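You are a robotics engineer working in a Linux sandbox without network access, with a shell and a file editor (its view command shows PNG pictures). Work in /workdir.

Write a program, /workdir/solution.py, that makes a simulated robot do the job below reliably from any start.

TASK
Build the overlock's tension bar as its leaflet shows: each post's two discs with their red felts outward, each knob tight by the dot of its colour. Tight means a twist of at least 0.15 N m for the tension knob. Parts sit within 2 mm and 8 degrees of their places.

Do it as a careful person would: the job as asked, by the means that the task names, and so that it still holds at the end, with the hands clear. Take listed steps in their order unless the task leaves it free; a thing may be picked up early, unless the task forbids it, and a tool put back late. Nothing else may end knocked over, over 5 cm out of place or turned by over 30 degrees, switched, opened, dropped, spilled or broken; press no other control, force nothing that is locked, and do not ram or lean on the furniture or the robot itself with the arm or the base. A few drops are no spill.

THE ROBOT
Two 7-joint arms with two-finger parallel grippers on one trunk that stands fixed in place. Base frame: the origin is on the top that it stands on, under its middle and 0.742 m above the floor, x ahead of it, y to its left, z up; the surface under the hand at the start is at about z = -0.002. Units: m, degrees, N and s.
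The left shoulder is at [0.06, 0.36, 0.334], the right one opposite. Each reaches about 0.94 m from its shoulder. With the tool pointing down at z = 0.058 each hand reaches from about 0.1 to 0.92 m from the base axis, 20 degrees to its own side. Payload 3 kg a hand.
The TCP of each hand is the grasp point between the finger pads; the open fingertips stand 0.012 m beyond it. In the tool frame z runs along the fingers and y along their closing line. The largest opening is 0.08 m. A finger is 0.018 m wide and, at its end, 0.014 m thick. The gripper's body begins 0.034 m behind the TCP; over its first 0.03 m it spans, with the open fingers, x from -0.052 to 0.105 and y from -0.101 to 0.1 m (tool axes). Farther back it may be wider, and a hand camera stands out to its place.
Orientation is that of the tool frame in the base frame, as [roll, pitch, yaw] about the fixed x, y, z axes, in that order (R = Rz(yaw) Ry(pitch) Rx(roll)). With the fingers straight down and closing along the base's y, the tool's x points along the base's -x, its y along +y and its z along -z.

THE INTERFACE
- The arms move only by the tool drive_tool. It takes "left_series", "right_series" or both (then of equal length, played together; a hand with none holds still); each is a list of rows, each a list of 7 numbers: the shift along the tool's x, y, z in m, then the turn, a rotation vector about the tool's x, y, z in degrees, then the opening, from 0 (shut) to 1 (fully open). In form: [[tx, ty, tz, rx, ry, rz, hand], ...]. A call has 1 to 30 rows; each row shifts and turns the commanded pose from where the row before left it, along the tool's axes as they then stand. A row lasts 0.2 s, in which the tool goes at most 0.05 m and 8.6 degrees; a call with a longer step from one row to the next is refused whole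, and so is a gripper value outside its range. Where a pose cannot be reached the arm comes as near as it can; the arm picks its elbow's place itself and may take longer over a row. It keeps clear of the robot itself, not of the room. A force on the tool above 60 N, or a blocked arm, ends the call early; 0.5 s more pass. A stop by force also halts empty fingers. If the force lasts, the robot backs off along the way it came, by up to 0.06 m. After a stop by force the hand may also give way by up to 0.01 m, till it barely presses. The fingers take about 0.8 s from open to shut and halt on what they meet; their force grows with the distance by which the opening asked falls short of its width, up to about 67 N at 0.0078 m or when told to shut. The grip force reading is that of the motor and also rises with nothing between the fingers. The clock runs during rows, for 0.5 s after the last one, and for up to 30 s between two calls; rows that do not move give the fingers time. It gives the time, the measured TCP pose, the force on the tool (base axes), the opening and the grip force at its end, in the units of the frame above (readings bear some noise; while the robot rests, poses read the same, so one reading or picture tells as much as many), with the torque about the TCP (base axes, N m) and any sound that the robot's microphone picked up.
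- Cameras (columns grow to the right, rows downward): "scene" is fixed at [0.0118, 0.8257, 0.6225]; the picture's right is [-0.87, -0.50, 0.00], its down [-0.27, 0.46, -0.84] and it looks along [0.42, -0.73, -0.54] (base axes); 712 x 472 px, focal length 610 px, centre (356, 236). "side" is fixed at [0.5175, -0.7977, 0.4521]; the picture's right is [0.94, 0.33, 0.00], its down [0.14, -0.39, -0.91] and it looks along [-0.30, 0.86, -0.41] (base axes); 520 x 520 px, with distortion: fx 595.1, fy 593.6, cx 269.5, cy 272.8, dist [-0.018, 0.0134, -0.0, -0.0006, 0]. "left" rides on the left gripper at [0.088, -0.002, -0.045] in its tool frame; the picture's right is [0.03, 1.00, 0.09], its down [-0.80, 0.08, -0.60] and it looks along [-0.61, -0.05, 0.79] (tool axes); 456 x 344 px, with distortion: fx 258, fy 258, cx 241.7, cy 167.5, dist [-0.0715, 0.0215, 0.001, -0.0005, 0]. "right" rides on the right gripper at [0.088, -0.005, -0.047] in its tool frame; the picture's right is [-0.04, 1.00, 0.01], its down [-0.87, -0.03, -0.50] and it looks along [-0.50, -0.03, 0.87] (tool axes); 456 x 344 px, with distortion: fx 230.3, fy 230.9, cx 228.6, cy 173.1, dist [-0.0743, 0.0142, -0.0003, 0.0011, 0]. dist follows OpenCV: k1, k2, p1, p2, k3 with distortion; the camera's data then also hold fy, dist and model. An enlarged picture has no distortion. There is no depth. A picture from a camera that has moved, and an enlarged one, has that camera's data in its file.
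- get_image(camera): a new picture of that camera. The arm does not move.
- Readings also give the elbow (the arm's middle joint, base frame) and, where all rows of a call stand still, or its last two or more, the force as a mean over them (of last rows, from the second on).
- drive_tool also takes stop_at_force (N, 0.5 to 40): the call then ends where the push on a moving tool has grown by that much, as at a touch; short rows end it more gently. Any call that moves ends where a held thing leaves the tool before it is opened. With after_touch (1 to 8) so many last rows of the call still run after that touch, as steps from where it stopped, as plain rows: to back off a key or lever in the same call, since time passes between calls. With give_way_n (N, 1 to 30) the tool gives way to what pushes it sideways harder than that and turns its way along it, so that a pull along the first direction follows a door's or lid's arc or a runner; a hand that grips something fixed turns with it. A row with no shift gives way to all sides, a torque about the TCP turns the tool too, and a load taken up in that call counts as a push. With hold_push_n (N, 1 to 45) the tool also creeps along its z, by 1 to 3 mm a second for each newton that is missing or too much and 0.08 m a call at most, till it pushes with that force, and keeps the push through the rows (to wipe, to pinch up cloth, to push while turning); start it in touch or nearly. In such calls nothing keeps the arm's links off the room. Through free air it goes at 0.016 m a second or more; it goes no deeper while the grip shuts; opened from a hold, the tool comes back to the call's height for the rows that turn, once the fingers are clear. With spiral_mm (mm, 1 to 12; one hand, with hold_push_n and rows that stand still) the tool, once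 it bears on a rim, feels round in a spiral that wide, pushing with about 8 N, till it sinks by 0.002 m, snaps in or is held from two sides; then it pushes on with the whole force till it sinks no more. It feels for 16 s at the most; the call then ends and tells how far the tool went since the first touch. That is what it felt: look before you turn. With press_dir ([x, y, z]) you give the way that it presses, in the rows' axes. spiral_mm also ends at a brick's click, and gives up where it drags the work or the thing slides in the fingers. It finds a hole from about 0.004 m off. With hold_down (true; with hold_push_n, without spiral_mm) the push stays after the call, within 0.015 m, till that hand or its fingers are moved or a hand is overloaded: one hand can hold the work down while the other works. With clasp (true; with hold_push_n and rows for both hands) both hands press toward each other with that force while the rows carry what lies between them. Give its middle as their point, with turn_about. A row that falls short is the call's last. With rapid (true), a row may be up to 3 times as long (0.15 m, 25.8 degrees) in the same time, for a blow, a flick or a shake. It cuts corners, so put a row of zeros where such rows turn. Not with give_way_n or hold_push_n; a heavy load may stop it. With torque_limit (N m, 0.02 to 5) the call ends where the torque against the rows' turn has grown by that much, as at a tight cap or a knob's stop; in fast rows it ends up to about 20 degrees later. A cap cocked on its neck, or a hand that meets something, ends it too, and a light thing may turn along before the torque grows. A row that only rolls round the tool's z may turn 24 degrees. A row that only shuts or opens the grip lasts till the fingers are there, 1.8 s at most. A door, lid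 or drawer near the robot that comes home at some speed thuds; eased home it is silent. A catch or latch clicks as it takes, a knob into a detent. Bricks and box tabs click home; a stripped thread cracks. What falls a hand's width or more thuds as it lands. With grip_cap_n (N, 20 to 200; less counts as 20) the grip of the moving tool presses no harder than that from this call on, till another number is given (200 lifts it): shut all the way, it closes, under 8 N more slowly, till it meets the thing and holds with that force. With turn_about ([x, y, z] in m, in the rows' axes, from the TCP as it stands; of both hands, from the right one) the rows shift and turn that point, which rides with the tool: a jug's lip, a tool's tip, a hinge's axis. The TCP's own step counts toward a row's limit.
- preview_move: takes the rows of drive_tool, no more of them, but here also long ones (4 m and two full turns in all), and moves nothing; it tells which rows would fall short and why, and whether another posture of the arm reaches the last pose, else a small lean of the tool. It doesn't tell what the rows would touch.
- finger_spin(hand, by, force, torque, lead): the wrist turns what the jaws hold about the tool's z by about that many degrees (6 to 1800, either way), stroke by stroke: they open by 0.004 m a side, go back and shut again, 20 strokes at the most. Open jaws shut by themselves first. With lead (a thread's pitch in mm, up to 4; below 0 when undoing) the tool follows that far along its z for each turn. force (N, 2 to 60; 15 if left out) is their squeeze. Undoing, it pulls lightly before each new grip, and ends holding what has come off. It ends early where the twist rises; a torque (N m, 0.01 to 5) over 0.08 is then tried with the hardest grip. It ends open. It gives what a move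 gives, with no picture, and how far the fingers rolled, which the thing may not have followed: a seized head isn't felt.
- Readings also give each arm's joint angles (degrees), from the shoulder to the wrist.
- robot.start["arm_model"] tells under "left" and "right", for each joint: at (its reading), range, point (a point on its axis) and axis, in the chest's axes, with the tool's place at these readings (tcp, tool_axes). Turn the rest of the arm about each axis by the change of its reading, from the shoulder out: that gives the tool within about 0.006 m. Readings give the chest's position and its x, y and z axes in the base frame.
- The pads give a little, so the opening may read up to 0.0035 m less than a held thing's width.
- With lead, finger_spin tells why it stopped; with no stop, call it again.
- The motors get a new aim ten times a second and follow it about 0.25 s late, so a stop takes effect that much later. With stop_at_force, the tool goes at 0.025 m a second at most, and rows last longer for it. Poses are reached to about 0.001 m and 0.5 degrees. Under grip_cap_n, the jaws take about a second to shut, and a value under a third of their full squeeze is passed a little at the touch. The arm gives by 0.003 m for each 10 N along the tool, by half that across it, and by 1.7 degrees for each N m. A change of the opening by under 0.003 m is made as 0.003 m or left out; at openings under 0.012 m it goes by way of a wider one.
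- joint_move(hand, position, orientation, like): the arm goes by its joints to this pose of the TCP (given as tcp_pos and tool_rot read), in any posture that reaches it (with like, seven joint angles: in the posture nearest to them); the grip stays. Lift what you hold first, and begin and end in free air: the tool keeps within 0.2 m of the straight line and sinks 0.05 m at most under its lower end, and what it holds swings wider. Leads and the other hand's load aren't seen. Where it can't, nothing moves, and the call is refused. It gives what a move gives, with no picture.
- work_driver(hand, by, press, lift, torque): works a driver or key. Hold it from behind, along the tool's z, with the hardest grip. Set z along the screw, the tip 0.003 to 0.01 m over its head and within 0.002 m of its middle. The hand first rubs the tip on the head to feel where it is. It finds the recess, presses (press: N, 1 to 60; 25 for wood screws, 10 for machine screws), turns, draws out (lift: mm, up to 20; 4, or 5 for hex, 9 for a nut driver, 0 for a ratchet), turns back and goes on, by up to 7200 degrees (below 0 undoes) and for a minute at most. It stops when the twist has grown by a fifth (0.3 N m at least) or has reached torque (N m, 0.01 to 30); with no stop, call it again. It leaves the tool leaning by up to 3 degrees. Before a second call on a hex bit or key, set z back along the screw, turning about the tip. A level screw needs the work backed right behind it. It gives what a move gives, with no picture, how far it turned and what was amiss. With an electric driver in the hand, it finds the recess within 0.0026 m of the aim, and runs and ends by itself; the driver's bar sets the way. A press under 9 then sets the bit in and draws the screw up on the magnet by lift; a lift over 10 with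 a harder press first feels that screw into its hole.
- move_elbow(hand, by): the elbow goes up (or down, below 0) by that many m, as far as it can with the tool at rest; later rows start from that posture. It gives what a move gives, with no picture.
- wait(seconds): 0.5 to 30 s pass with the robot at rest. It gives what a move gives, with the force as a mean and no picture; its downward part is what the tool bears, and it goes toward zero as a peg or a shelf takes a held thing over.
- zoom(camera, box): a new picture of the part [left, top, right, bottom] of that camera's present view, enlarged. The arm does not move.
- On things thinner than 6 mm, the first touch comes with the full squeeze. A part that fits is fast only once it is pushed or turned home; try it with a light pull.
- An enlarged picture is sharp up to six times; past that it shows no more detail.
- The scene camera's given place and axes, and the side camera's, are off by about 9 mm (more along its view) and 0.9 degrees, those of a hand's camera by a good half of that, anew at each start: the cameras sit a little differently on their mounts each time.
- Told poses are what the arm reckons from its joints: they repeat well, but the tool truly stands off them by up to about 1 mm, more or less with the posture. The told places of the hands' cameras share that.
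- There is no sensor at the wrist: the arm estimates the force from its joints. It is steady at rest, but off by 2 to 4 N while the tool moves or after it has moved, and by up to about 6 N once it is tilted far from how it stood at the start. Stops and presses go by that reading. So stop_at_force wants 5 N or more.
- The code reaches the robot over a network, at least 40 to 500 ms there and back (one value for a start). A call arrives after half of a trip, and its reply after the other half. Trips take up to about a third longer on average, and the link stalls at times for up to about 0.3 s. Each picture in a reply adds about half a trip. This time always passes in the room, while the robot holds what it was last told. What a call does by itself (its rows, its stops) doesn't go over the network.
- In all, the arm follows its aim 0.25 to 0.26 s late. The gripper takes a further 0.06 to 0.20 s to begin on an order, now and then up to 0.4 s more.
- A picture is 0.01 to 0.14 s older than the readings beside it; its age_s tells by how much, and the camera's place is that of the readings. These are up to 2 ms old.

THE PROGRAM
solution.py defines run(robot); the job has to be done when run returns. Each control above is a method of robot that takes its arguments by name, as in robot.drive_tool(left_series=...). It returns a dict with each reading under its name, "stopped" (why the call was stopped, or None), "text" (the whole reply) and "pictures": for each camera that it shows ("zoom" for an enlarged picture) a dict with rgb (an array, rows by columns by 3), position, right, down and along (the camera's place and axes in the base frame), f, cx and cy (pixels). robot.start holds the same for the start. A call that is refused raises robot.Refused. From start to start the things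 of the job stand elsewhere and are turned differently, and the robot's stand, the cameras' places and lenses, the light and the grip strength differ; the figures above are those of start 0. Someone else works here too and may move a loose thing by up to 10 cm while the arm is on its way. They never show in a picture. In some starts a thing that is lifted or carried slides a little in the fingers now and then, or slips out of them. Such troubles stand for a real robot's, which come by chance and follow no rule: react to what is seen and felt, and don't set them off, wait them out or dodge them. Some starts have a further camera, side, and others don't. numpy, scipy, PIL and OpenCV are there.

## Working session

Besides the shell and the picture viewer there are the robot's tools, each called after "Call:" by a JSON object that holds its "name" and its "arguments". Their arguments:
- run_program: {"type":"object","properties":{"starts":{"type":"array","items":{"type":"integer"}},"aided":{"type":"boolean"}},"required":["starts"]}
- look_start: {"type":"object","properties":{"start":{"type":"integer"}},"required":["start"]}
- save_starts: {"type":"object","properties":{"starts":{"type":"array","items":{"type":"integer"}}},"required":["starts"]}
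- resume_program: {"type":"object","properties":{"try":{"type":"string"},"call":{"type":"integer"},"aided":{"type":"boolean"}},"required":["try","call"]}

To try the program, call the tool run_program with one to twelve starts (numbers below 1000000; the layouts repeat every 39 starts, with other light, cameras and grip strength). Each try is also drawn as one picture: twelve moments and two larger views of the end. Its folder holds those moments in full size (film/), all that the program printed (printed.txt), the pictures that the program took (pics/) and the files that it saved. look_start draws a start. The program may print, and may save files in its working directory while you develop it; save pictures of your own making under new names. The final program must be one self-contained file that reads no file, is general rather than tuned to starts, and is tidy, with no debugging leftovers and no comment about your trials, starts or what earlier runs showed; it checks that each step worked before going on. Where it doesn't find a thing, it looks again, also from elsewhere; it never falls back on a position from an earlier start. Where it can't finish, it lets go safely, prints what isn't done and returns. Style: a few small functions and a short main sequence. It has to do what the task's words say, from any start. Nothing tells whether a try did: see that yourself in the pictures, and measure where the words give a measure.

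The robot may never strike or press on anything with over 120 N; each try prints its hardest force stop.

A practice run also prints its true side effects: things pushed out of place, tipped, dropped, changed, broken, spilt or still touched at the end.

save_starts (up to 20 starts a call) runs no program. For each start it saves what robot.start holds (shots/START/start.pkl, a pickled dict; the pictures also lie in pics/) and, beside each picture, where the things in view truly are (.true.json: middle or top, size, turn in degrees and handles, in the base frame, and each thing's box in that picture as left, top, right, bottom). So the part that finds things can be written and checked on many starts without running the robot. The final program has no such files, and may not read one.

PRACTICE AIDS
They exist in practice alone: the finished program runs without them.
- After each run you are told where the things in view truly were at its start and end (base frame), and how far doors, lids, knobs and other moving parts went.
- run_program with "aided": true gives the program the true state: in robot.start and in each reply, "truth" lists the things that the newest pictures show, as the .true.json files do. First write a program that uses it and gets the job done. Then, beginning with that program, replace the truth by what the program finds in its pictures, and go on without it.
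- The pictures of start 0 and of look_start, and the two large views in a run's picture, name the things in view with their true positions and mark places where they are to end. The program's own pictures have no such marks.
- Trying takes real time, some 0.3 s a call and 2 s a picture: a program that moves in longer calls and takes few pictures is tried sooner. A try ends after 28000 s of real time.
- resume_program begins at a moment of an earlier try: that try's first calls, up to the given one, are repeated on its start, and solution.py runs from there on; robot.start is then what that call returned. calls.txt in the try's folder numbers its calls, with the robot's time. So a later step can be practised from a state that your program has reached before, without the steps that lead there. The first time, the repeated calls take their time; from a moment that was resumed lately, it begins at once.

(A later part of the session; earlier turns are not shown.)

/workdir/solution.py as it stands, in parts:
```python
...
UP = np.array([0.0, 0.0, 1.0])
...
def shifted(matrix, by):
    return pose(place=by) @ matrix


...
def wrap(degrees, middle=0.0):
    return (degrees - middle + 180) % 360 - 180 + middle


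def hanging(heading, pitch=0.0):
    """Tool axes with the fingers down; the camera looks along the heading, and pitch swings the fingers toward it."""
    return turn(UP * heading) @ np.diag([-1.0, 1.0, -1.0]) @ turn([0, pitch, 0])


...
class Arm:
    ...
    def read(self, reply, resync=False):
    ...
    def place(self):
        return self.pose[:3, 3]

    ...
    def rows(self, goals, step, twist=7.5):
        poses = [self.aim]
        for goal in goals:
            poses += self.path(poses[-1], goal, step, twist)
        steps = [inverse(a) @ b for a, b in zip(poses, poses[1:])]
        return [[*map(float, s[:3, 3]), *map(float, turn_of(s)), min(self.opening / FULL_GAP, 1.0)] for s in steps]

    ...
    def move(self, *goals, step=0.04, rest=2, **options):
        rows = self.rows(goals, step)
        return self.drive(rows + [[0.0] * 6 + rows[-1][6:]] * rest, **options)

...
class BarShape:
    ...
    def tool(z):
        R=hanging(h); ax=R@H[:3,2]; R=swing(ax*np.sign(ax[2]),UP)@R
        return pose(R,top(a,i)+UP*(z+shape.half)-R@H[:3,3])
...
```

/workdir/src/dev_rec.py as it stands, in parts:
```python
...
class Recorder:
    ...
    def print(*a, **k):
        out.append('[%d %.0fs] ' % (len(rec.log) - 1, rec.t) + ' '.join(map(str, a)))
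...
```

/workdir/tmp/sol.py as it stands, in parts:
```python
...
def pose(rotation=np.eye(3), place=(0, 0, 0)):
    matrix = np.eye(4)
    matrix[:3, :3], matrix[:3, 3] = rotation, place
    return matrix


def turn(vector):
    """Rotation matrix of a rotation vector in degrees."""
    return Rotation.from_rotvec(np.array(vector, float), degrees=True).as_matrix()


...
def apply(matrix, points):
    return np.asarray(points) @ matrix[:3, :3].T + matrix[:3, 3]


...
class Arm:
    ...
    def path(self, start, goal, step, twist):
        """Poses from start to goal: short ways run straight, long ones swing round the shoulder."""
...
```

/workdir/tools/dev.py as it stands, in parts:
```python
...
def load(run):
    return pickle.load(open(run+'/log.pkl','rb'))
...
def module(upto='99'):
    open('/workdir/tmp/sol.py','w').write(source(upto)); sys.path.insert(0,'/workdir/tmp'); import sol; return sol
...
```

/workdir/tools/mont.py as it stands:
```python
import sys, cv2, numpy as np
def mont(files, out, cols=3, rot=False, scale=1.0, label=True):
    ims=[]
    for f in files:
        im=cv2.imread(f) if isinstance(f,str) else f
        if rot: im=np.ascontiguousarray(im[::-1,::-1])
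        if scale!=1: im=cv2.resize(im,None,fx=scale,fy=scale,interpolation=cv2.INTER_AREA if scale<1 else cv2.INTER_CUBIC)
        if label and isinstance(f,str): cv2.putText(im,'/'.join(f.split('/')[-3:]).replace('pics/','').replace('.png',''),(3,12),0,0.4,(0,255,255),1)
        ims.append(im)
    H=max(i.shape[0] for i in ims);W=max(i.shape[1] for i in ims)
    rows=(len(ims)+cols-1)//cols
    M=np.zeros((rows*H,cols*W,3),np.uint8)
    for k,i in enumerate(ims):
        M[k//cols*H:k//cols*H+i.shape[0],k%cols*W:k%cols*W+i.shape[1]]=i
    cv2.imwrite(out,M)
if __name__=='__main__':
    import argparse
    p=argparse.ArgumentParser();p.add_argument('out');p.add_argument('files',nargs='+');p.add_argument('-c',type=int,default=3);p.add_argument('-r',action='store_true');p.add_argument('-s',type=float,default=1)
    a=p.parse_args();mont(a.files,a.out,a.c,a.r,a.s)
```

```bash
cd /workdir && nproc && free -g | head -2 && python3 -c "
import glob,sys
sys.path.insert(0,'tools')
from mont import mont
import cv2
fs=[glob.glob('shots/%d/pics/*scene.png'%i)[0] for i in range(12)]
ims=[cv2.imread(f) for f in fs]
mont([cv2.resize(i,(520,345)) for i in ims],'tmp/a.png',3)
"; ls shots/0 shots/0/pics; cat shots/0/pics/*scene.true.json | head -c 1500
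```

```text
2
               total        used        free      shared  buff/cache   available
Mem:               3           0           3           0           0           3
shots/0:
pics
start.pkl

shots/0/pics:
000_left.json
000_left.png
000_left.true.json
000_right.json
000_right.png
000_right.true.json
000_scene.json
000_scene.png
000_scene.true.json
000_side.json
000_side.png
000_side.true.json
{"time_s": 0.0, "things": [{"name": "tension bar", "centre": [0.214, 0.026, 0.028], "size": [0.256, 0.078, 0.06], "yaw": 81.0, "tilt": 0, "foot_top_z": [-0.002, 0.058], "box": [436, 252, 518, 352]}, {"name": "tension disc", "centre": [0.351, -0.134, 0.017], "size": [0.027, 0.027, 0.004], "yaw": -83.0, "tilt": 0, "foot_top_z": [0.015, 0.019], "box": [452, 223, 467, 231]}, {"name": "tension disc", "centre": [0.439, -0.117, 0.017], "size": [0.027, 0.027, 0.004], "yaw": 107.0, "tilt": 180, "foot_top_z": [0.015, 0.019], "box": [407, 214, 421, 222]}, {"name": "needle spring", "centre": [0.391, 0.36, 0.014], "size": [0.018, 0.018, 0.016], "yaw": -153.0, "tilt": 0, "foot_top_z": [0.006, 0.022], "box": [281, 373, 295, 392]}, {"name": "tension disc", "centre": [0.449, -0.168, 0.017], "size": [0.027, 0.027, 0.004], "yaw": -70.0, "tilt": 0, "foot_top_z": [0.015, 0.019], "box": [414, 203, 428, 210]}, {"name": "tension disc", "centre": [0.361, -0.185, 0.017], "size": [0.027, 0.027, 0.004], "yaw": 99.0, "tilt": 180, "foot_top_z": [0.015, 0.019], "box": [458, 210, 472, 217]}, {"name": "needle spring", "centre": [0.234, 0.327, 0.014], "size": [0.018, 0.018, 0.016], "yaw": 43.0, "tilt": 0, "foot_top_z": [0.006, 0.022], "box": [395, 404, 410, 423]}, {"name": "tension disc", "centre": [0.371, -0.237, 0.017], "size": [0.027, 0.027, 0.004], "yaw": -80.0, "tilt": 0, "foot_top_z": [0.015, 0.019],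 "box": [464, 199, 477, 206]}, {"name": "tension disc", "centre": [0.46, -0.219, 0.017], "size": [0.027, 
```

View /workdir/tmp/a.png

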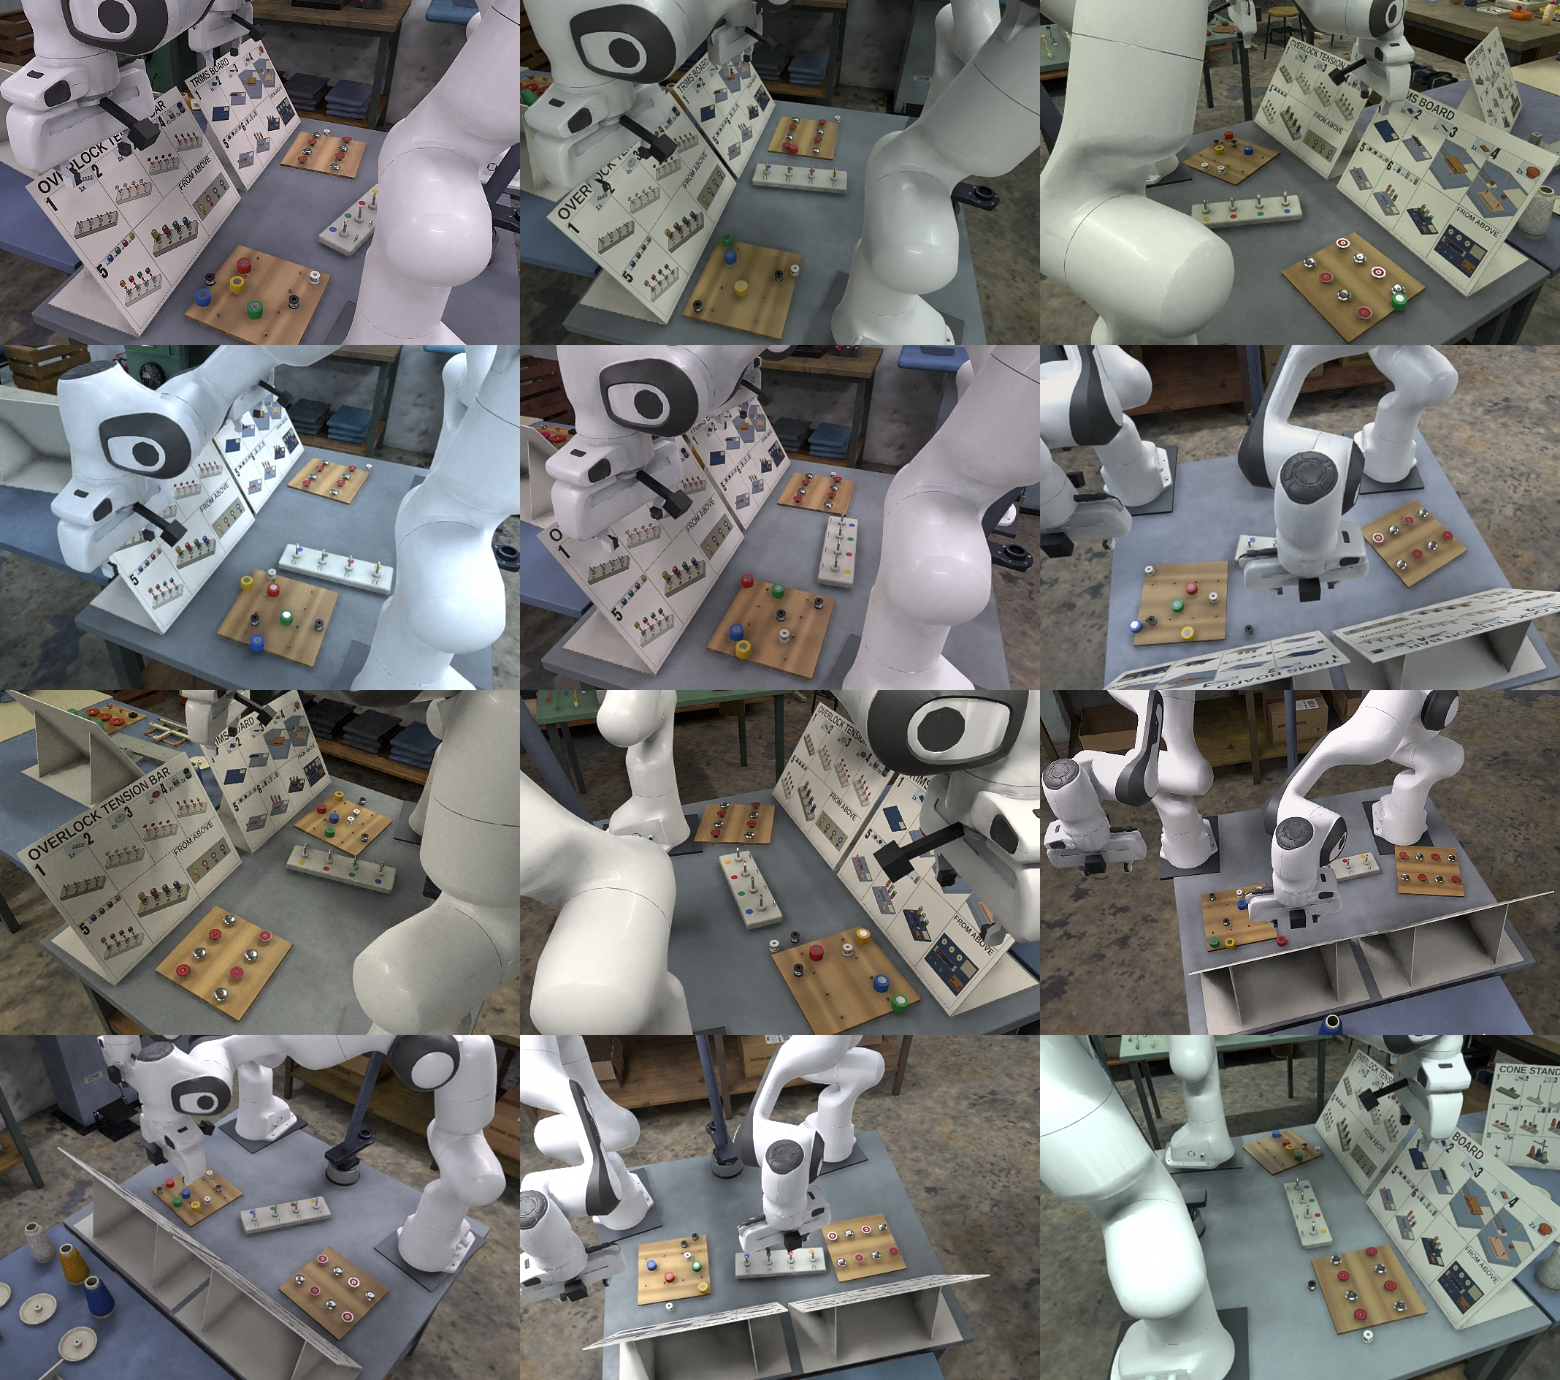

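```bash
cd /workdir && cat > tmp/lay.py <<'E'
import json,glob,numpy as np,pickle
np.set_printoptions(precision=3,suppress=True,linewidth=220)
def layout(s):
    T={}
    for f in glob.glob('shots/%d/pics/*.true.json'%s):
        for t in json.load(open(f))['things']:
            if 'centre' in t: T[(t['name'],tuple(t['centre']))]=t
    return list(T.values())
if __name__=='__main__':
  for s in range(20):
    L=layout(s); b=[t for t in L if 'bar' in t['name']]
    sh=np.array([[.06,.36],[.06,-.36]])
    out=''
    if b:
        b=b[0];a=np.radians(b['yaw']);P=np.array(b['centre'][:2])+np.outer([-.093,.093],[np.cos(a),np.sin(a)])
        d=np.linalg.norm(P[:,None]-sh,axis=2); out='posts L %s R %s'%(d[:,0].round(2),d[:,1].round(2))
    hard=[]
    for t in L:
        if 'bar' in t['name']: continue
        d=np.linalg.norm(np.array(t['centre'][:2])-sh,axis=1)
        if d.min()<0.30: hard.append('%s%s %.2f/%.2f'%(t['name'].split()[-1][0],'LR'[d.argmin()],d.min(),d.max()))
    print(s,len(L),out,' '.join(hard))
  m=pickle.load(open('shots/0/start.pkl','rb'))['arm_model']['left']; print(m)
E
python3 tmp/lay.py; head -c 2500 runs/008_start86/printed.txt
```

```text
0 16 posts L [0.45 0.3 ] R [0.33 0.51] sL 0.18/0.71 sL 0.20/0.64 kL 0.28/0.76 kL 0.22/0.77
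1 16 posts L [0.42 0.49] R [0.41 0.57] sL 0.20/0.73 sL 0.18/0.70 kL 0.26/0.81
2 16 posts L [0.3  0.43] R [0.46 0.5 ] sL 0.24/0.80 sL 0.20/0.80 sL 0.20/0.65 sL 0.15/0.67 kL 0.19/0.75 kL 0.25/0.85
3 16 posts L [0.3  0.38] R [0.45 0.54] sL 0.19/0.65 sL 0.29/0.73 dR 0.29/0.74 dR 0.28/0.79 sR 0.25/0.81 kL 0.25/0.68
4 16 posts L [0.3  0.48] R [0.52 0.39] sL 0.22/0.62 sL 0.24/0.70 sL 0.20/0.73 kL 0.25/0.80 kL 0.29/0.66
5 16 posts L [0.37 0.48] R [0.57 0.4 ] dL 0.20/0.80 dL 0.29/0.86 dL 0.30/0.82 dL 0.22/0.76 dL 0.24/0.72 sR 0.29/0.72 dL 0.27/0.68
6 16 posts L [0.53 0.46] R [0.41 0.3 ] sR 0.22/0.60 sR 0.21/0.78 sR 0.24/0.67 sR 0.22/0.71 kR 0.28/0.79
7 16 posts L [0.25 0.42] R [0.57 0.41] dL 0.21/0.84 dL 0.28/0.85 dL 0.25/0.79 dL 0.17/0.79 dL 0.15/0.74 dL 0.24/0.74 dL 0.23/0.69 dL 0.14/0.69
8 16 posts L [0.21 0.38] R [0.58 0.41] dL 0.20/0.86 dL 0.26/0.86 sR 0.22/0.68 dL 0.24/0.81 dL 0.16/0.81 dL 0.14/0.75 dL 0.22/0.76 sR 0.26/0.60 dL 0.22/0.70 dL 0.13/0.70 sR 0.29/0.54
9 16 posts L [0.32 0.48] R [0.44 0.45] dL 0.23/0.76 dL 0.24/0.71 dL 0.26/0.66 dL 0.29/0.62 sR 0.29/0.68
10 16 posts L [0.47 0.54] R [0.61 0.44] sR 0.26/0.57 sR 0.24/0.61 sR 0.28/0.63 kR 0.30/0.71
11 16 posts L [0.52 0.36] R [0.39 0.53] sR 0.28/0.64 kL 0.26/0.73 kL 0.25/0.77 kL 0.29/0.70
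12 16 posts L [0.33 0.48] R [0.47 0.52] sR 0.19/0.65 dL 0.30/0.70 dL 0.30/0.65 sR 0.24/0.62 sR 0.27/0.57 kR 0.26/0.80 kR 0.23/0.71
13 16 posts L [0.38 0.41] R [0.56 0.38] dL 0.16/0.79 dL 0.25/0.82 dL 0.25/0.77 dL 0.16/0.74 dL 0.18/0.69 dL 0.26/0.73 dL 0.28/0.68 dL 0.20/0.64
14 16 posts L [0.52 0.46] R [0.37 0.27] dL 0.14/0.72 dL 0.23/0.74 sR 0.19/0.58 dL 0.24/0.69 dL 0.16/0.67 sR 0.19/0.61 dL 0.18/0.62 dL 0.26/0.64 dL 0.29/0.59 dL 0.22/0.57 sR 0.26/0.65 kR 0.27/0.61 kR 0.25/0.75
15 16 posts L [0.53 0.39] R [0.33 0.5 ] dR 0.26/0.63 sL 0.28/0.72 dR 0.25/0.68 sL 0.25/0.72 dR 0.24/0.73 dR 0.25/0.78
16 16 posts L [0.31 0.49] R [0.52 0.42] dL 0.17/0.75 dL 0.26/0.78 sR 0.26/0.54 dL 0.26/0.73 dL 0.17/0.70 dL 0.19/0.65 dL 0.28/0.69 sR 0.23/0.67 dL 0.30/0.64 dL 0.23/0.60 sR 0.21/0.70
17 16 posts L [0.44 0.29] R [0.32 0.51] dR 0.26/0.56 sL 0.27/0.76 dR 0.30/0.65 dR 0.22/0.61 dR 0.19/0.66 dR 0.27/0.70 sL 0.28/0.71 dR 0.26/0.74 dR 0.17/0.71 sL 0.24/0.66 kR 0.21/0.77
18 16 posts L [0.43 0.33] R [0.54 0.44] dL 0.25/0.82 dL 0.24/0.77 dL 0.25/0.72 dL 0.26/0.67 sR 0.29/0.55 kR 0.22/0.74
19 16 posts L [0.45 0.33] R [0.34 0.52] dL 0.18/0.78 dL 0.27/0.80 sR 0.24/0.65 dL 0.27/0.75 dL 0.18/0.73 sR 0.15/0.65 dL 0.19/0.68 dL 0.27/0.70 sR 0.25/0.55 dL 0.29/0.65 dL 0.21/0.63 sR 0.23/0.52 kR 0.27/0.69 kR 0.24/0.77
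{'at': [-18.4, -20.49, 0.67, 143.6, 0.33, 56.94, -17.94], 'range': [[-164.0, 164.0], [-99.0, 99.0], [-164.0, 164.0], [6.0, 174.0], [-164.0, 164.0], [-33.0, 179.0], [-209.0, 119.0]], 'point': [[0.06, 0.36, 0.0], [0.06, 0.36, 0.0], [-0.045, 0.3251, 0.296], [0.0287, 0.3486, 0.3249], [0.3777, 0.4611, 0.1843], [0.3777, 0.4611, 0.1843], [0.4614, 0.4881, 0.0772]], 'axis': [[0.0, 0.0, -1.0], [-0.3157, 0.9489, 0.0], [0.3322, 0.1105, -0.9367], [-0.3053, 0.9522, 0.0041], [-0.797, -0.2579, 0.5462], [-0.3083, 0.9513, -0.0008], [0.0005, 0.001, 1.0]], 'slides': [False, False, False, False, False, False, False], 'tcp': [0.4613, 0.488, -0.0228], 'tool_axes': [[-1.0, -0.0004, 0.0005], [-0.0004, 1.0, -0.001], [-0.0005, -0.001, -1.0]]}
CRASH call
    try: r = f(**kw)
             ~^^^^^^
           ~~~~~~~~~~~~^^
Refused: row 26 steps farther than a row can; nothing moved

real 26 s Traceback (most recent call last):
  File "solution.py", line 274, in run
    try: _run(rec)
         ~~~~^^^^^
  File "solution.py", line 239, in run
    print(R.move(shifted(T,UP*0.06),T),R.place)
 
```

```bash
cd /workdir && cat > tmp/ik.py <<'E'
import sys; sys.path.insert(0,'tools')
from dev import *
S=module('10'); from sol import *
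st=pickle.load(open('shots/0/start.pkl','rb'))
print(st['arm_model']['right']['range'])
m=st['arm_model']['left']
def fk(q):
    T=pose(place=[0,0,0.334]); pts=[]
    for a,p,d in zip(m['axis'],m['point'],q-np.array(m['at'])):
        pts.append(apply(T,p)); R=turn(np.array(a)*d); T=T@pose(R,p-R@p)
    return T@pose(np.array(m['tool_axes']).T,m['tcp']),np.array(pts)
def ik(d,z,phi,q):
    P=np.array([0.06+d,0.36,z])
    def r(x):
        T,pts=fk(np.r_[x,-45]); o=(pts[4]-T[:3,3])[:2]
        return np.r_[T[:3,3]-P,T[:2,2]*0.2,o+0.088*np.array([np.cos(np.radians(phi)),np.sin(np.radians(phi))])]
    s=optimize.least_squares(r,q); return s.x,s.cost
if __name__=='__main__':
  for d,z in [(0.13,0.02),(0.16,0.02),(0.16,0.12),(0.22,0.02),(0.22,0.12),(0.3,0.12),(0.3,0.3),(0.5,0.05)]:
    print(d,z); q=np.array([0,20,0,160,175,0.])
    for phi in (175,150,120,90,60,30,0):
        q,c=ik(d,z,phi,q)
        if c<1e-6: T,p=fk(np.r_[q,-45]); print('   ',phi,q.round(0),'elbow',p[3],'mid heading %.0f'%np.degrees(np.arctan2(-T[0,1],T[1,1])))
E
python3 tmp/ik.py
```

```text
[[-164.0, 164.0], [-99.0, 99.0], [-164.0, 164.0], [6.0, 174.0], [-164.0, 164.0], [-33.0, 179.0], [-209.0, 119.0]]
0.13 0.02
    175 [  3.  16.  -1. 169. 177.   4.] elbow [0.224 0.353 0.616] mid heading 130
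    150 [ 19.  15.  -6. 170. 163.   5.] elbow [0.217 0.316 0.617] mid heading 105
    120 [ 46.  16. -20. 173. 146.   9.] elbow [0.192 0.265 0.617] mid heading 75
    90 [ 86.  21. -44. 178. 132.  20.] elbow [0.129 0.195 0.607] mid heading 45
    60 [125.  40. -55. 184. 128.  43.] elbow [-0.021  0.124  0.544] mid heading 15
    30 [156.  63. -37. 189. 145.  71.] elbow [-0.204  0.187  0.419] mid heading -15
    0 [180.  70.   0. 192. 180.  81.] elbow [-0.265  0.36   0.367] mid heading -45
0.16 0.02
    175 [  2.  17.  -0. 164. 177.   1.] elbow [0.231 0.354 0.612] mid heading 130
    150 [ 13.  17.  -2. 165. 161.   2.] elbow [0.226 0.325 0.613] mid heading 105
    120 [ 34.  16. -12. 169. 142.   6.] elbow [0.206 0.282 0.615] mid heading 75
    90 [ 76.  20. -41. 174. 126.  16.] elbow [0.153 0.21  0.609] mid heading 45
    60 [121.  47. -59. 181. 121.  47.] elbow [-0.011  0.101  0.52 ] mid heading 15
    30 [154.  79. -39. 186. 142.  84.] elbow [-0.207  0.172  0.329] mid heading -15
    0 [180.  88.   0. 189. 180.  97.] elbow [-0.259  0.36   0.264] mid heading -45
0.16 0.12
    175 [ 10.  -8.  -9. 168. 177. -20.] elbow [0.097 0.366 0.658] mid heading 130
    150 [ 49. -12. -39. 169. 159. -21.] elbow [0.098 0.396 0.656] mid heading 105
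    120 [ 73. -22. -55. 173. 137. -26.] elbow [0.104 0.449 0.645] mid heading 75
    90 [ 91. -47. -72. 179. 109. -47.] elbow [0.142 0.571 0.57 ] mid heading 45
    0 [  0. -73.   0. 202.   0.  51.] elbow [-0.217  0.36   0.507] mid heading -45
0.22 0.02
    175 [  0.  21.   1. 154. 176.  -6.] elbow [0.248 0.357 0.601] mid heading 130
    150 [  2.  20.   6. 155. 158.  -5.] elbow [0.245 0.344 0.603] mid heading 105
    120 [  9.  19.   7. 159. 135.  -3.] elbow [0.235 0.323 0.607] mid heading 75
    90 [ 40.  17. -17. 166. 114.   5.] elbow [0.205 0.269 0.612] mid heading 45
    60 [112.  57. -64. 173. 111.  54.] elbow [0.023 0.069 0.477] mid heading 15
    30 [149. 107. -40. 179. 140. 106.] elbow [-0.158  0.169  0.183] mid heading -15
    0 [180. 117.   0. 182. 180. 118.] elbow [-0.185  0.36   0.119] mid heading -45
0.22 0.12
    175 [-260.   -2.  261.  157.  176.  -23.] elbow [0.144 0.366 0.65 ] mid heading 130
    150 [-267.   -9.  275.  159.  156.  -24.] elbow [0.145 0.4   0.647] mid heading 105
    120 [-265.  -23.  280.  163.  131.  -30.] elbow [0.15  0.461 0.631] mid heading 75
    90 [-260.  -79.  270.  170.   92.  -80.] elbow [0.198 0.65  0.393] mid heading 45
    30 [-383.  -36.  408.  185.   53.   33.] elbow [-0.047  0.248  0.621] mid heading -15
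    0 [-360.  -32.  360.  188.    0.   24.] elbow [-0.037  0.36   0.646] mid heading -45
0.3 0.12
    175 [-10.  11.  11. 142. 176. -27.] elbow [0.198 0.368 0.63 ] mid heading 130
    150 [-47.  16.  54. 144. 153. -29.] elbow [0.199 0.41  0.625] mid heading 105
    120 [-67.  32.  80. 149. 125. -39.] elbow [0.206 0.492 0.595] mid heading 75
    30 [-47. -22.  60. 171.  45.  27.] elbow [0.059 0.253 0.643] mid heading -15
    0 [ -0. -14.   0. 174.   0.  20.] elbow [0.065 0.36  0.661] mid heading -45
0.3 0.3
    175 [ 21. -11. -19. 135. 176. -55.] elbow [0.086 0.378 0.659] mid heading 130
    150 [ 73. -25. -59. 137. 155. -59.] elbow [0.1   0.47  0.639] mid heading 105
    120 [ 96. -54. -65. 141. 131. -76.] elbow [0.157 0.587 0.548] mid heading 75
    90 [ 121. -104.  -58.  148.  110. -118.] elbow [0.283 0.597 0.3  ] mid heading 45
    60 [ 154. -138.  -34.  155.  116. -155.] elbow [0.315 0.43  0.143] mid heading 15
    30 [ 169. -145.  -18.  161.  145. -162.] elbow [0.306 0.383 0.121] mid heading -15
    0 [ 180. -147.    0.  163.  180. -163.] elbow [0.303 0.36  0.116] mid heading -45
0.5 0.05
    175 [ -4.  45.   6.  96. 174. -40.] elbow [0.34  0.37  0.501] mid heading 130
    150 [-23.  49.  34.  99. 142. -44.] elbow [0.34  0.429 0.488] mid heading 105
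    30 [ 42.  31. -37. 133.  43.  27.] elbow [0.256 0.249 0.57 ] mid heading -15
    0 [  0.  24.  -0. 136.   0.  20.] elbow [0.263 0.36  0.59 ] mid heading -45
```

```bash
cd /workdir && cat > tmp/exp.py <<'E'

import re
def extra(robot): return " ".join(l for l in robot.last["text"].split("\n") if not l.startswith(("left_","right_","right j","chest","truth","t:")))
def say(a,w): print(w,(a.place*1000).round(1),np.degrees(a.pose[:2,2]).round(1),'J',a.joints.round(0),'F',a.force,extra(a.robot)[:260])
def jm(a,T,like):
    try: a.read(a.robot.joint_move(hand=a.side,position=list(map(float,T[:3,3])),orientation=list(map(float,Rotation.from_matrix(T[:3,:3]).as_euler('xyz',degrees=True))),like=like),resync=True); say(a,'jm')
    except a.robot.Refused as e: print('refused',e)
def polar(self, tool):
    x, y, z = tool[:3, 3] - self.shoulder
    bearing = np.degrees(np.arctan2(y, x))
    heading = np.degrees(np.arctan2(-tool[0, 1], tool[1, 1]))
    return np.array([np.hypot(x, y), bearing, z, wrap(heading, bearing + ((-150 if self.joints[4]<-100 else 0)- 45) * self.sign)])
Arm.polar=polar
def run(robot):
    arms=[Arm(robot,'left'),Arm(robot,'right')]
    park = lambda a: pose(hanging(a.sign * 25), [0.42, a.sign * 0.53, 0.42])
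    for a in arms: a.move(shifted(a.aim, UP * (0.40 - a.place[2])), park(a))
    a=arms[0]; a.opening=0.036
    at=lambda d,b,z,h: pose(hanging(b+h),a.shoulder*[1,1,0]+turn(UP*b)@[d,0,z])
    a.move(at(0.35,-10,0.25,-150)); say(a,'via')
    jm(a,at(0.21,-10,0.12,180),[0,0,0,160,-155,-22,-45])
    for d,b,z,h in [(0.21,-10,0.06,180),(0.16,10,0.06,180),(0.16,10,0.12,180),(0.13,-10,0.12,180),(0.13,-10,0.05,180),(0.2,38,0.12,180),(0.2,38,0.05,180),(0.3,0,0.05,180),(0.3,0,0.12,180),(0.3,0,0.16,180),(0.22,-60,0.12,180),(0.22,0,0.12,180),(0.22,0,0.06,180)]:
        a.move(at(d,b,z,h)); say(a,str((d,b,z,h)))
    robot.get_image(camera='scene')
    for d in (0.13,0.16,0.19,0.22,0.26):
        a.move(at(d,0,0.06,180)); out=[]
        for h in (10,45,90,135,180,225,270,315):
            r=robot.preview_move(left_series=a.rows([at(d,0,0.06,h),at(d,0,0.02,h)],0.04,20)); out.append('%d:%s'%(h,'ok' if 'every row' in r['text'] else r['text'][:150]))
        print(d,out)
    a.move(at(0.21,-10,0.12,180)); say(a,'back')
    jm(a,at(0.36,-30,0.16,-90),[30,-10,0,160,0,30,-90])
E
cat src/[0-9]*.py tmp/exp.py src/dev_rec.py > solution.py
```

```text
(no output)
```

Call:
{"name": "run_program", "arguments": {"starts": [8]}}

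```text
start 8: the program ran to its end; ended at 73 s after 67 calls; force stops 0; side effects: none; picture: runs/022_start8/film.png
truly, at the start (base frame, m): tension bar middle [0.211, 0.11, 0.027], turned -82.0 degrees; tension disc middle [0.216, 0.483, 0.015], turned 68.0 degrees; tension disc middle [0.303, 0.465, 0.015], turned -105.0 degrees; needle spring middle [0.264, -0.286, 0.012], turned -75.0 degrees; tension disc middle [0.293, 0.414, 0.015], turned 83.0 degrees; tension disc middle [0.205, 0.432, 0.015], turned 94.0 degrees; needle spring middle [0.361, -0.248, 0.012], turned 161.0 degrees; tension disc middle [0.194, 0.381, 0.015], turned -110.0 degrees; tension disc middle [0.282, 0.363, 0.015], turned 83.0 degrees; looper spring middle [0.263, -0.204, 0.012], turned 105.0 degrees; tension disc middle [0.271, 0.311, 0.015], turned -128.0 degrees; tension disc middle [0.183, 0.33, 0.015], turned 69.0 degrees; looper spring middle [0.258, -0.143, 0.012], turned 63.0 degrees; tension knob middle [0.435, -0.24, 0.014], turned 141.0 degrees; tension knob middle [0.441, -0.097, 0.006], turned -89.0 degrees; tension knob middle [0.424, -0.284, 0.014], turned 87.0 degrees
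truly, at the end (base frame, m): tension bar middle [0.211, 0.11, 0.027], turned -82.0 degrees; tension disc middle [0.216, 0.483, 0.015], turned 68.0 degrees; tension disc middle [0.303, 0.465, 0.015], turned -105.0 degrees; needle spring middle [0.264, -0.286, 0.012], turned -75.0 degrees; tension disc middle [0.293, 0.414, 0.015], turned 83.0 degrees; tension disc middle [0.205, 0.432, 0.015], turned 94.0 degrees; needle spring middle [0.361, -0.248, 0.012], turned 161.0 degrees; tension disc middle [0.194, 0.381, 0.015], turned -110.0 degrees; tension disc middle [0.282, 0.363, 0.015], turned 83.0 degrees; looper spring middle [0.263, -0.204, 0.012], turned 105.0 degrees; tension disc middle [0.271, 0.311, 0.015], turned -128.0 degrees; tension disc middle [0.184, 0.33, 0.015], turned 69.0 degrees; looper spring middle [0.258, -0.143, 0.012], turned 63.0 degrees; tension knob middle [0.435, -0.24, 0.014], turned 141.0 degrees; tension knob middle [0.441, -0.097, 0.006], turned -89.0 degrees; tension knob middle [0.424, -0.284, 0.014], turned 87.0 degrees
real 52 s [67 73s] jm [371.5 179.4 160. ] [-0.2  0.2] J [ 30. -13.  -0. 163.  -0.  30. -90.] F [ 2.3  0.8 -1. ] stops so far: 4
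```

```bash
cd /workdir && cat $(ls -d runs/* | tail -1)/out.txt | cut -c1-900
```

```text
[5 16s] via [404.8 298.9 251. ] [-0.1  0.1] J [  53.  -39.  -45.  159.  -32.   56. -125.] F [1.7 2.5 1. ] left joints allow a turn about the tool's z of: [100.0, -310.0]
[6 21s] jm [266.3 323.4 120.4] [-0.1  0. ] J [ -72.   -7.   76.  160. -162.  -23.  -23.] F [ 1.9  0.9 -1.7] 
[7 23s] (0.21, -10, 0.06, 180) [267.7 323.5  59.5] [0.  0.1] J [-138.  -12.  132.  164. -131.  -12.  -64.] F [ 0.3  0.9 -1. ] left joints allow a turn about the tool's z of: [160.0, 0.0]
[8 24s] (0.16, 10, 0.06, 180) [265.  328.2  59.4] [-0.1  0.1] J [-138.  -12.  131.  165. -130.  -12.  -65.] F [2.5 0.2 0. ] left joints allow a turn about the tool's z of: [160.0, -10.0] stops so far: 1 stopped in row 2 (left hand): the arm was blocked (arm near the robot's body); the commanded pose is now the measured one
[9 26s] (0.16, 10, 0.12, 180) [244.4 360.   87.6] [-0.1  0.1] J [-110.   -7.   99.  165. -152.  -16.  -38.] F [ 2.2 -0.9 -1.2] left hand out of reach, approached as far as the arm can: row 2 (row 2: the arm would meet the robot's body; short by 0.019 m and 4.0 degrees) left joints allow a turn about the tool's z of: [50.0, 0.0] stops so far: 1
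[10 27s] (0.13, -10, 0.12, 180) [244.6 359.9  87.6] [-0.2  0.2] J [-110.   -8.  100.  165. -152.  -16.  -38.] F [ 2.3 -0.8 -1.1] left hand out of reach, approached as far as the arm can: row 1 (row 1: the arm would meet the robot's body; short by 0.035 m and 5.0 degrees) left joints allow a turn about the tool's z of: [50.0, 0.0] stops so far: 1
[11 28s] (0.13, -10, 0.05, 180) [217.5 345.7  68.9] [0.3 0.1] J [-127.   -5.  117.  170. -148.   -8.  -48.] F [ 1.6  2.2 -0.4] left hand out of reach, approached as far as the arm can: row 2 (row 2: the arm would meet the robot's body; short by 0.035 m and 5.0 degrees) left joints allow a turn about the tool's z of: [30.0, 0.0] stops so far: 1
[12 30s] (0.2, 38, 0.12, 180) [217.5 345.7  68.9] [0.3 0.1] J [-127.   -5.  116.  170. -147.   -8.  -48.] F [ 1.8  0.6 -0.3] left joints allow a turn about the tool's z of: [30.0, -180.0] stops so far: 2 stopped in row 1 (left hand): the arm was blocked (arm near the robot's body); the commanded pose is now the measured one
[13 31s] (0.2, 38, 0.05, 180) [217.6 345.6  69. ] [0.3 0.1] J [-127.   -5.  116.  170. -147.   -8.  -48.] F [ 1.8  0.6 -0.3] left joints allow a turn about the tool's z of: [30.0, -180.0] stops so far: 3 stopped in row 1 (left hand): the arm was blocked (arm near the robot's body); the commanded pose is now the measured one
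[14 32s] (0.3, 0, 0.05, 180) [217.6 345.6  69. ] [0.3 0.1] J [-127.   -5.  116.  170. -147.   -8.  -48.] F [ 1.8  0.6 -0.3] left joints allow a turn about the tool's z of: [30.0, -180.0] stops so far: 4 stopped in row 1 (left hand): the arm was blocked (arm near the robot's body); the commanded pose is now the measured one
[15 34s] (0.3, 0, 0.12, 180) [359.7 360.  120.4] [ 0.1 -0.1] J [-125.  -19.  115.  145. -145.  -31.  -40.] F [ 0.3  0.3 -0.7] left joints allow a turn about the tool's z of: [190.0, -160.0] stops so far: 4
[16 35s] (0.3, 0, 0.16, 180) [359.7 359.6 151.4] [ 0.1 -0.1] J [-126.  -10.  120.  143. -164.  -33.  -19.] F [ 1.2  0.7 -2. ] left hand out of reach, approached as far as the arm can: row 2 (row 2: joint 5, 6 at its end (1 is at the shoulder); short by 0.009 m and 0.0 degrees) left joints allow a turn about the tool's z of: [190.0, -140.0] stops so far: 4
[17 38s] (0.22, -60, 0.12, 180) [170.7 169.8 119.3] [ 0.3 -0.1] J [ -33.  -10.   85.  159. -156.  -24.  -31.] F [ 3.3  1.5 -1. ] left joints allow a turn about the tool's z of: [180.0, -180.0] stops so far: 4
[18 41s] (0.22, 0, 0.12, 180) [279.2 359.5 120.2] [0.1 0.1] J [ -92.  -14.   81.  160. -146.  -26.  -42.] F [ 0.7  1.1 -0.6] left joints allow a turn about the tool's z of: [180.0, -180.0] stops so far: 4
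[19 43s] (0.22, 0, 0.06, 180) [279.5 359.9  60. ] [0.1 0.1] J [-140.  -14.  123.  164. -122.  -14.  -73.] F [ 0.4 -0.2 -0.3] left joints allow a turn about the tool's z of: [180.0, 0.0] stops so far: 4
[29 46s] 0.13 ["10:left hand would fall short: row 1, 2, 3, 4, 5, 6, 7, 8, 9, 10 (row 1: the arm would meet the robot's body; short by 0.001 m and 7.0 degrees; no clear ", "45:left hand would fall short: row 1, 2, 3, 4, 5, 6, 7, 8 (row 1: the arm would meet the robot's body; short by 0.002 m and 9.0 degrees; no clear posture", "90:left hand would fall short: row 1, 2, 3, 4, 5, 6 (row 1: the arm would meet the robot's body; short by 0.003 m and 10.0 degrees; no clear posture reac", "135:left hand would fall short: row 1, 2, 3, 4 (row 1: the arm would meet the robot's body; short by 0.006 m and 10.0 degrees; no clear posture reaches th", "180:left hand would fall short: row 1, 2 (row 1: the arm would meet the robot's body; short by 0.028 m and 0.0 degrees; no clear posture reaches the last ", "225:left hand would fall short: row 1, 2, 3, 4 (row 1: the arm would meet the robot's body; short
[38 50s] 0.16 ["10:left hand would fall short: row 3, 4, 5, 6, 7, 8, 9, 10 (row 3: the arm would meet the robot's body; short by 0.0 m and 21.0 degrees; no clear posture", "45:left hand would fall short: row 3, 4, 5, 6, 7, 8 (row 3: the arm would meet the robot's body; short by 0.0 m and 22.0 degrees; no clear posture reache", "90:left hand would fall short: row 3, 4, 5, 6 (row 3: the arm would meet the robot's body; short by 0.0 m and 18.0 degrees; no clear posture reaches the ", "135:left hand would fall short: row 3, 4 (row 3: the arm would meet the robot's body; short by 0.0 m and 9.0 degrees; no clear posture reaches the last po", '180:left hand would fall short: row 2 (row 2: joint 1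 at its end (1 is at the shoulder); short by 0.039 m and 0.0 degrees; another posture of the arm reac', '225:left hand would fall short: row 4 (row 4: joint 1 at its end (1 is at the shoulder); short by
[47 54s] 0.19 ["10:left hand would fall short: row 4, 5, 6, 7, 8, 9, 10 (row 4: the arm would meet the robot's body; short by 0.0 m and 19.0 degrees; no clear posture re", "45:left hand would fall short: row 4, 5, 6, 7, 8 (row 4: the arm would meet the robot's body; short by 0.0 m and 20.0 degrees; another posture of the arm", "90:left hand would fall short: row 4, 5, 6 (row 4: the arm would meet the robot's body; short by 0.0 m and 15.0 degrees; no clear posture reaches the las", "135:left hand would fall short: row 4 (row 4: the arm would meet the robot's body; short by 0.033 m and 0.0 degrees; another posture of the arm reaches th", "180:left hand would fall short: row 2 (row 2: the arm would meet the robot's body; short by 0.033 m and 0.0 degrees; another posture of the arm reaches th", "225:left hand would fall short: row 4 (row 4: the arm would meet the robot's body; short by 0.033
[56 59s] 0.22 ['10:left hand would fall short: row 10 (row 10: joint 1, 7 at its end (1 is at the shoulder); short by 0.032 m and 1.0 degrees; another posture of the arm', '45:left hand would fall short: row 8 (row 8: joint 1, 7 at its end (1 is at the shoulder); short by 0.025 m and 0.0 degrees; another posture of the arm r', '90:left hand would fall short: row 6 (row 6: joint 1 at its end (1 is at the shoulder); short by 0.024 m and 0.0 degrees; another posture of the arm reac', '135:left hand would fall short: row 4 (row 4: joint 1 at its end (1 is at the shoulder); short by 0.025 m and 0.0 degrees; another posture of the arm reac', '180:left hand would fall short: row 2 (row 2: joint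 1 at its end (1 is at the shoulder); short by 0.025 m and 0.0 degrees; another posture of the arm reac', '225:left hand would fall short: row 4 (row 4: joint 1 at its end (1 is at the shoulder); short by
[65 63s] 0.26 ['10:left hand would fall short: row 10 (row 10: joint 1, 7 at its end (1 is at the shoulder); short by 0.026 m and 0.0 degrees; another posture of the arm', '45:left hand would fall short: row 8 (row 8: joint 1, 7 at its end (1 is at the shoulder); short by 0.009 m and 0.0 degrees; another posture of the arm r', '90:ok', '135:ok', '180:ok', '225:ok', '270:ok', '315:ok']
[66 68s] back [266.4 323.8 119.6] [ 0.2 -0. ] J [ -70.   -6.   74.  160. -164.  -22.  -21.] F [ 1.8  1.4 -1.9] left joints allow a turn about the tool's z of: [180.0, -180.0] stops so far: 4
[67 73s] jm [371.5 179.4 160. ] [-0.2  0.2] J [ 30. -13.  -0. 163.  -0.  30. -90.] F [ 2.3  0.8 -1. ] stops so far: 4
```

```bash
cd /workdir && python3 - <<'E'
s=open('tmp/exp.py').read()
s=s[:s.index("    a.move(at(0.35,-10,0.25,-150))")]
s=s.replace("at=lambda d,b,z,h: pose(hanging(b+h),","at=lambda d,b,z,h,p=0: pose(hanging(b+h,p),")
s+='''    def pv(goals):
        t=robot.preview_move(left_series=a.rows(goals,0.02,12))['text']
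        if 'every row' in t: return 'ok'
        m=re.search(r'\\(row \\d+: (.*?); short by ([\\d.]+)',t); return ('B' if 'body' in m[1] else 'S' if 'meet' in m[1] else m[1][5:11])+m[2][3:]+('*' if 'another' in t else '')
    a.move(at(0.35,-10,0.25,-150)); say(a,'via')
    for like in ([-5,12,-5,150,-155,-22,-45],[5,12,5,150,155,-22,30]):
        jm(a,at(0.27,0,0.10,180),like)
        for p in (0,12):
          for d in (0.12,0.14,0.16,0.18,0.22,0.26,0.31):
            print(p,d,[(h,pv([at(0.27,0,0.1,h,0),at(d,0,0.055,h,p),at(d,0,0.012,h,p)])) for h in ((60,90,135,160,180,200,225,270) if p==0 else (135,160,180,200,225))])
        for d,b,z,h,p in [(0.2,0,0.055,180,0),(0.16,10,0.055,180,0),(0.14,10,0.055,180,10),(0.125,10,0.055,180,12),(0.27,0,0.1,180,0),(0.2,38,0.055,180,0),(0.27,0,0.1,180,0)]:
            a.move(at(d,b,z,h,p),step=0.02); say(a,str((d,b,z,h,p)))
        jm(a,at(0.36,-30,0.16,-90),[30,-10,0,160,0,30,-90])
'''
open('tmp/exp.py','w').write(s)
E
cat src/[0-9]*.py tmp/exp.py src/dev_rec.py > solution.py
```

```text
(no output)
```

Call:
{"name": "run_program", "arguments": {"starts": [8], "aided": true}}

```text
start 8: the program ran to its end; ended at 79 s after 107 calls; force stops 0; side effects: none; picture: runs/023_start8/film.png
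truly, at the start (base frame, m): tension bar middle [0.211, 0.11, 0.027], turned -82.0 degrees; tension disc middle [0.216, 0.483, 0.015], turned 68.0 degrees; tension disc middle [0.303, 0.465, 0.015], turned -105.0 degrees; needle spring middle [0.264, -0.286, 0.012], turned -75.0 degrees; tension disc middle [0.293, 0.414, 0.015], turned 83.0 degrees; tension disc middle [0.205, 0.432, 0.015], turned 94.0 degrees; needle spring middle [0.361, -0.248, 0.012], turned 161.0 degrees; tension disc middle [0.194, 0.381, 0.015], turned -110.0 degrees; tension disc middle [0.282, 0.363, 0.015], turned 83.0 degrees; looper spring middle [0.263, -0.204, 0.012], turned 105.0 degrees; tension disc middle [0.271, 0.311, 0.015], turned -128.0 degrees; tension disc middle [0.183, 0.33, 0.015], turned 69.0 degrees; looper spring middle [0.258, -0.143, 0.012], turned 63.0 degrees; tension knob middle [0.435, -0.24, 0.014], turned 141.0 degrees; tension knob middle [0.441, -0.097, 0.006], turned -89.0 degrees; tension knob middle [0.424, -0.284, 0.014], turned 87.0 degrees
truly, at the end (base frame, m): tension bar middle [0.211, 0.11, 0.027], turned -82.0 degrees; tension disc middle [0.216, 0.483, 0.015], turned 68.0 degrees; tension disc middle [0.303, 0.465, 0.015], turned -105.0 degrees; needle spring middle [0.264, -0.286, 0.012], turned -75.0 degrees; tension disc middle [0.293, 0.414, 0.015], turned 83.0 degrees; tension disc middle [0.205, 0.432, 0.015], turned 94.0 degrees; needle spring middle [0.361, -0.248, 0.012], turned 161.0 degrees; tension disc middle [0.194, 0.381, 0.015], turned -110.0 degrees; tension disc middle [0.282, 0.363, 0.015], turned 83.0 degrees; looper spring middle [0.263, -0.204, 0.012], turned 105.0 degrees; tension disc middle [0.271, 0.311,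 0.015], turned -128.0 degrees; tension disc middle [0.183, 0.33, 0.015], turned 69.0 degrees; looper spring middle [0.258, -0.143, 0.012], turned 63.0 degrees; tension knob middle [0.435, -0.24, 0.014], turned 141.0 degrees; tension knob middle [0.441, -0.097, 0.006], turned -89.0 degrees; tension knob middle [0.424, -0.284, 0.014], turned 87.0 degrees
CRASH 460, in call
    try: r = f(**kw)
             ~^^^^^^
           ~~~~~~~~~~~~^^
Refused: the rows must be a list of 1 to 30 entries

real 49 s Traceback (most recent call last):
  File "solution.py", line 477, in run
    try: _run(rec)
         ~~~~^^^^^
  File "solution.py", line 444, in run
    print(p,d,[(h,pv([at(0.27,0,0.1,h,0),at(d,0,0
```

```bash
cd /workdir && cat $(ls -d runs/* | tail -1)/out.txt | cut -c1-330 | tr -d "'" | sed 's/left joints allow a turn about the tools z of//'
```

```text
[5 16s] via [404.1 298.9 250.9] [-0.  0.] J [  52.  -39.  -44.  159.  -32.   56. -125.] F [ 1.4  2.5 -0.2] : [100.0, -310.0]
[6 20s] jm [330.2 360.4 100.7] [ 0.1 -0.1] J [  31.   12.  -36.  149. -162.  -23.  -22.] F [ 1.7  0.2 -1.6] 
[14 20s] 0 0.12 [(60, B13), (90, B09), (135, B17), (160, B18), (180, B17), (200, B18), (225, B04), (270, B1)]
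[22 20s] 0 0.14 [(60, B12), (90, B07), (135, B16), (160, B18), (180, B16), (200, B18), (225, B05), (270, B1)]
[30 20s] 0 0.16 [(60, B11), (90, B06), (135, B16), (160, ok), (180, ok), (200, ok), (225, B14*), (270, B09)]
[38 20s] 0 0.18 [(60, B1), (90, B08), (135, ok), (160, ok), (180, ok), (200, ok), (225, ok), (270, B12)]
[46 20s] 0 0.22 [(60, ok), (90, ok), (135, ok), (160, ok), (180, ok), (200, ok), (225, ok), (270, ok)]
[54 20s] 0 0.26 [(60, ok), (90, ok), (135, ok), (160, ok), (180, ok), (200, ok), (225, ok), (270, ok)]
[62 20s] 0 0.31 [(60, ok), (90, ok), (135, ok), (160, ok), (180, ok), (200, ok), (225, ok), (270, ok)]
[67 20s] 12 0.12 [(135, rm can2), (160, rm can19), (180, B17), (200, B05), (225, B05)]
[72 20s] 12 0.14 [(135, rm can05), (160, rm can08), (180, rm can16), (200, B2), (225, B2)]
[77 20s] 12 0.16 [(135,  4 at 09), (160, rm can16), (180, B1), (200, B19), (225, B2)]
[82 20s] 12 0.18 [(135, rm can06), (160, B12*), (180, B16*), (200, ok), (225, B19)]
[87 20s] 12 0.22 [(135, rm can05*), (160, ok), (180, ok), (200, ok), (225, ok)]
[92 20s] 12 0.26 [(135, ok), (160, ok), (180, ok), (200, ok), (225, ok)]
[97 20s] 12 0.31 [(135, ok), (160, ok), (180, ok), (200, ok), (225, ok)]
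[98 55s] (0.2, 0, 0.055, 180, 0) [259.4 360.6  54.9] [0.1 0.1] J [  16.   11.  -29.  163. -145.   -9.  -48.] F [ 4.   1.3 -0.5] : [60.0, -50.0]
[99 57s] (0.16, 10, 0.055, 180, 0) [217.4 387.5  54.6] [-0.1  0.2] J [  -2.    7.  -25.  170. -144.   -5.  -53.] F [ 2.6  0.  -2. ] : [30.0, -10.0]
[100 58s] (0.14, 10, 0.055, 180, 10) [214.4 387.5  54.7] [1.2 0.5] J [ -12.    5.  -16.  171. -145.   -3.  -53.] F [ 1.   2.5 -2.6] left hand out of reach, approached as far as the arm can: row 1 (row 1: the arm would meet the robots body; short by 0.007 m and 3.0 degrees) : [30.0, 
[101 60s] (0.125, 10, 0.055, 180, 12) [213.4 387.7  54.7] [1.7 0.4] J [ -18.    5.  -10.  171. -148.   -2.  -51.] F [2.3 1.5 0.2] left hand out of reach, approached as far as the arm can: row 1 (row 1: the arm would meet the robots body; short by 0.015 m and 5.0 degrees) : [0.0, 0.0
[102 62s] (0.27, 0, 0.1, 180, 0) [330.  359.8 100. ] [-0.1 -0.1] J [  48.   15.  -56.  150. -148.  -25.  -37.] F [-1.2  1.7 -0.1] : [190.0, -180.0]
[103 66s] (0.2, 38, 0.055, 180, 0) [218.1 482.2  55.3] [-0.1 -0.1] J [ -11.   11.  -44.  167. -127.   -9.  -70.] F [ 1.9  1.  -0.8] : [150.0, 0.0]
[104 69s] (0.27, 0, 0.1, 180, 0) [330.1 359.7 100. ] [0.2 0. ] J [  48.   15.  -57.  150. -148.  -24.  -37.] F [ 1.3  3.7 -1.6] : [190.0, -180.0]
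[105 73s] jm [371.5 180.2 160. ] [ 0.1 -0. ] J [ 31. -13.  -1. 163.  -1.  29. -89.] F [ 1.8  1.7 -1. ] 
[106 78s] jm [330.  360.1 100.3] [-0.2 -0. ] J [-27.  11.  32. 148. 165. -23.  18.] F [ 1.2  2.1 -1.2] 
Traceback (most recent call last):
  File "solution.py", line 477, in run
    try: _run(rec)
         ~~~~^^^^^
  File "solution.py", line 444, in run
    print(p,d,[(h,pv([at(0.27,0,0.1,h,0),at(d,0,0.055,h,p),at(d,0,0.012,h,p)])) for h in ((60,90,135,160,180,200,225,270) if p==0 else (135,160,180,200,225))])
                  ~~^^^^^^^^^^^^^^^^^^^^^^^^^^^^^^^^^^^^^^^^^^^^^^^^^^^^^^^^^^
  File "solution.py", line 436, in pv
    t=robot.preview_move(left_series=a.rows(goals,0.02,12))[text]
      ~~~~~~~~~~~~~~~~~~^^^^^^^^^^^^^^^^^^^^^^^^^^^^^^^^^^^
  File "solution.py", line 460, in call
    try: r = f(**kw)
             ~^^^^^^
Refused: the rows must be a list of 1 to 30 entries
```

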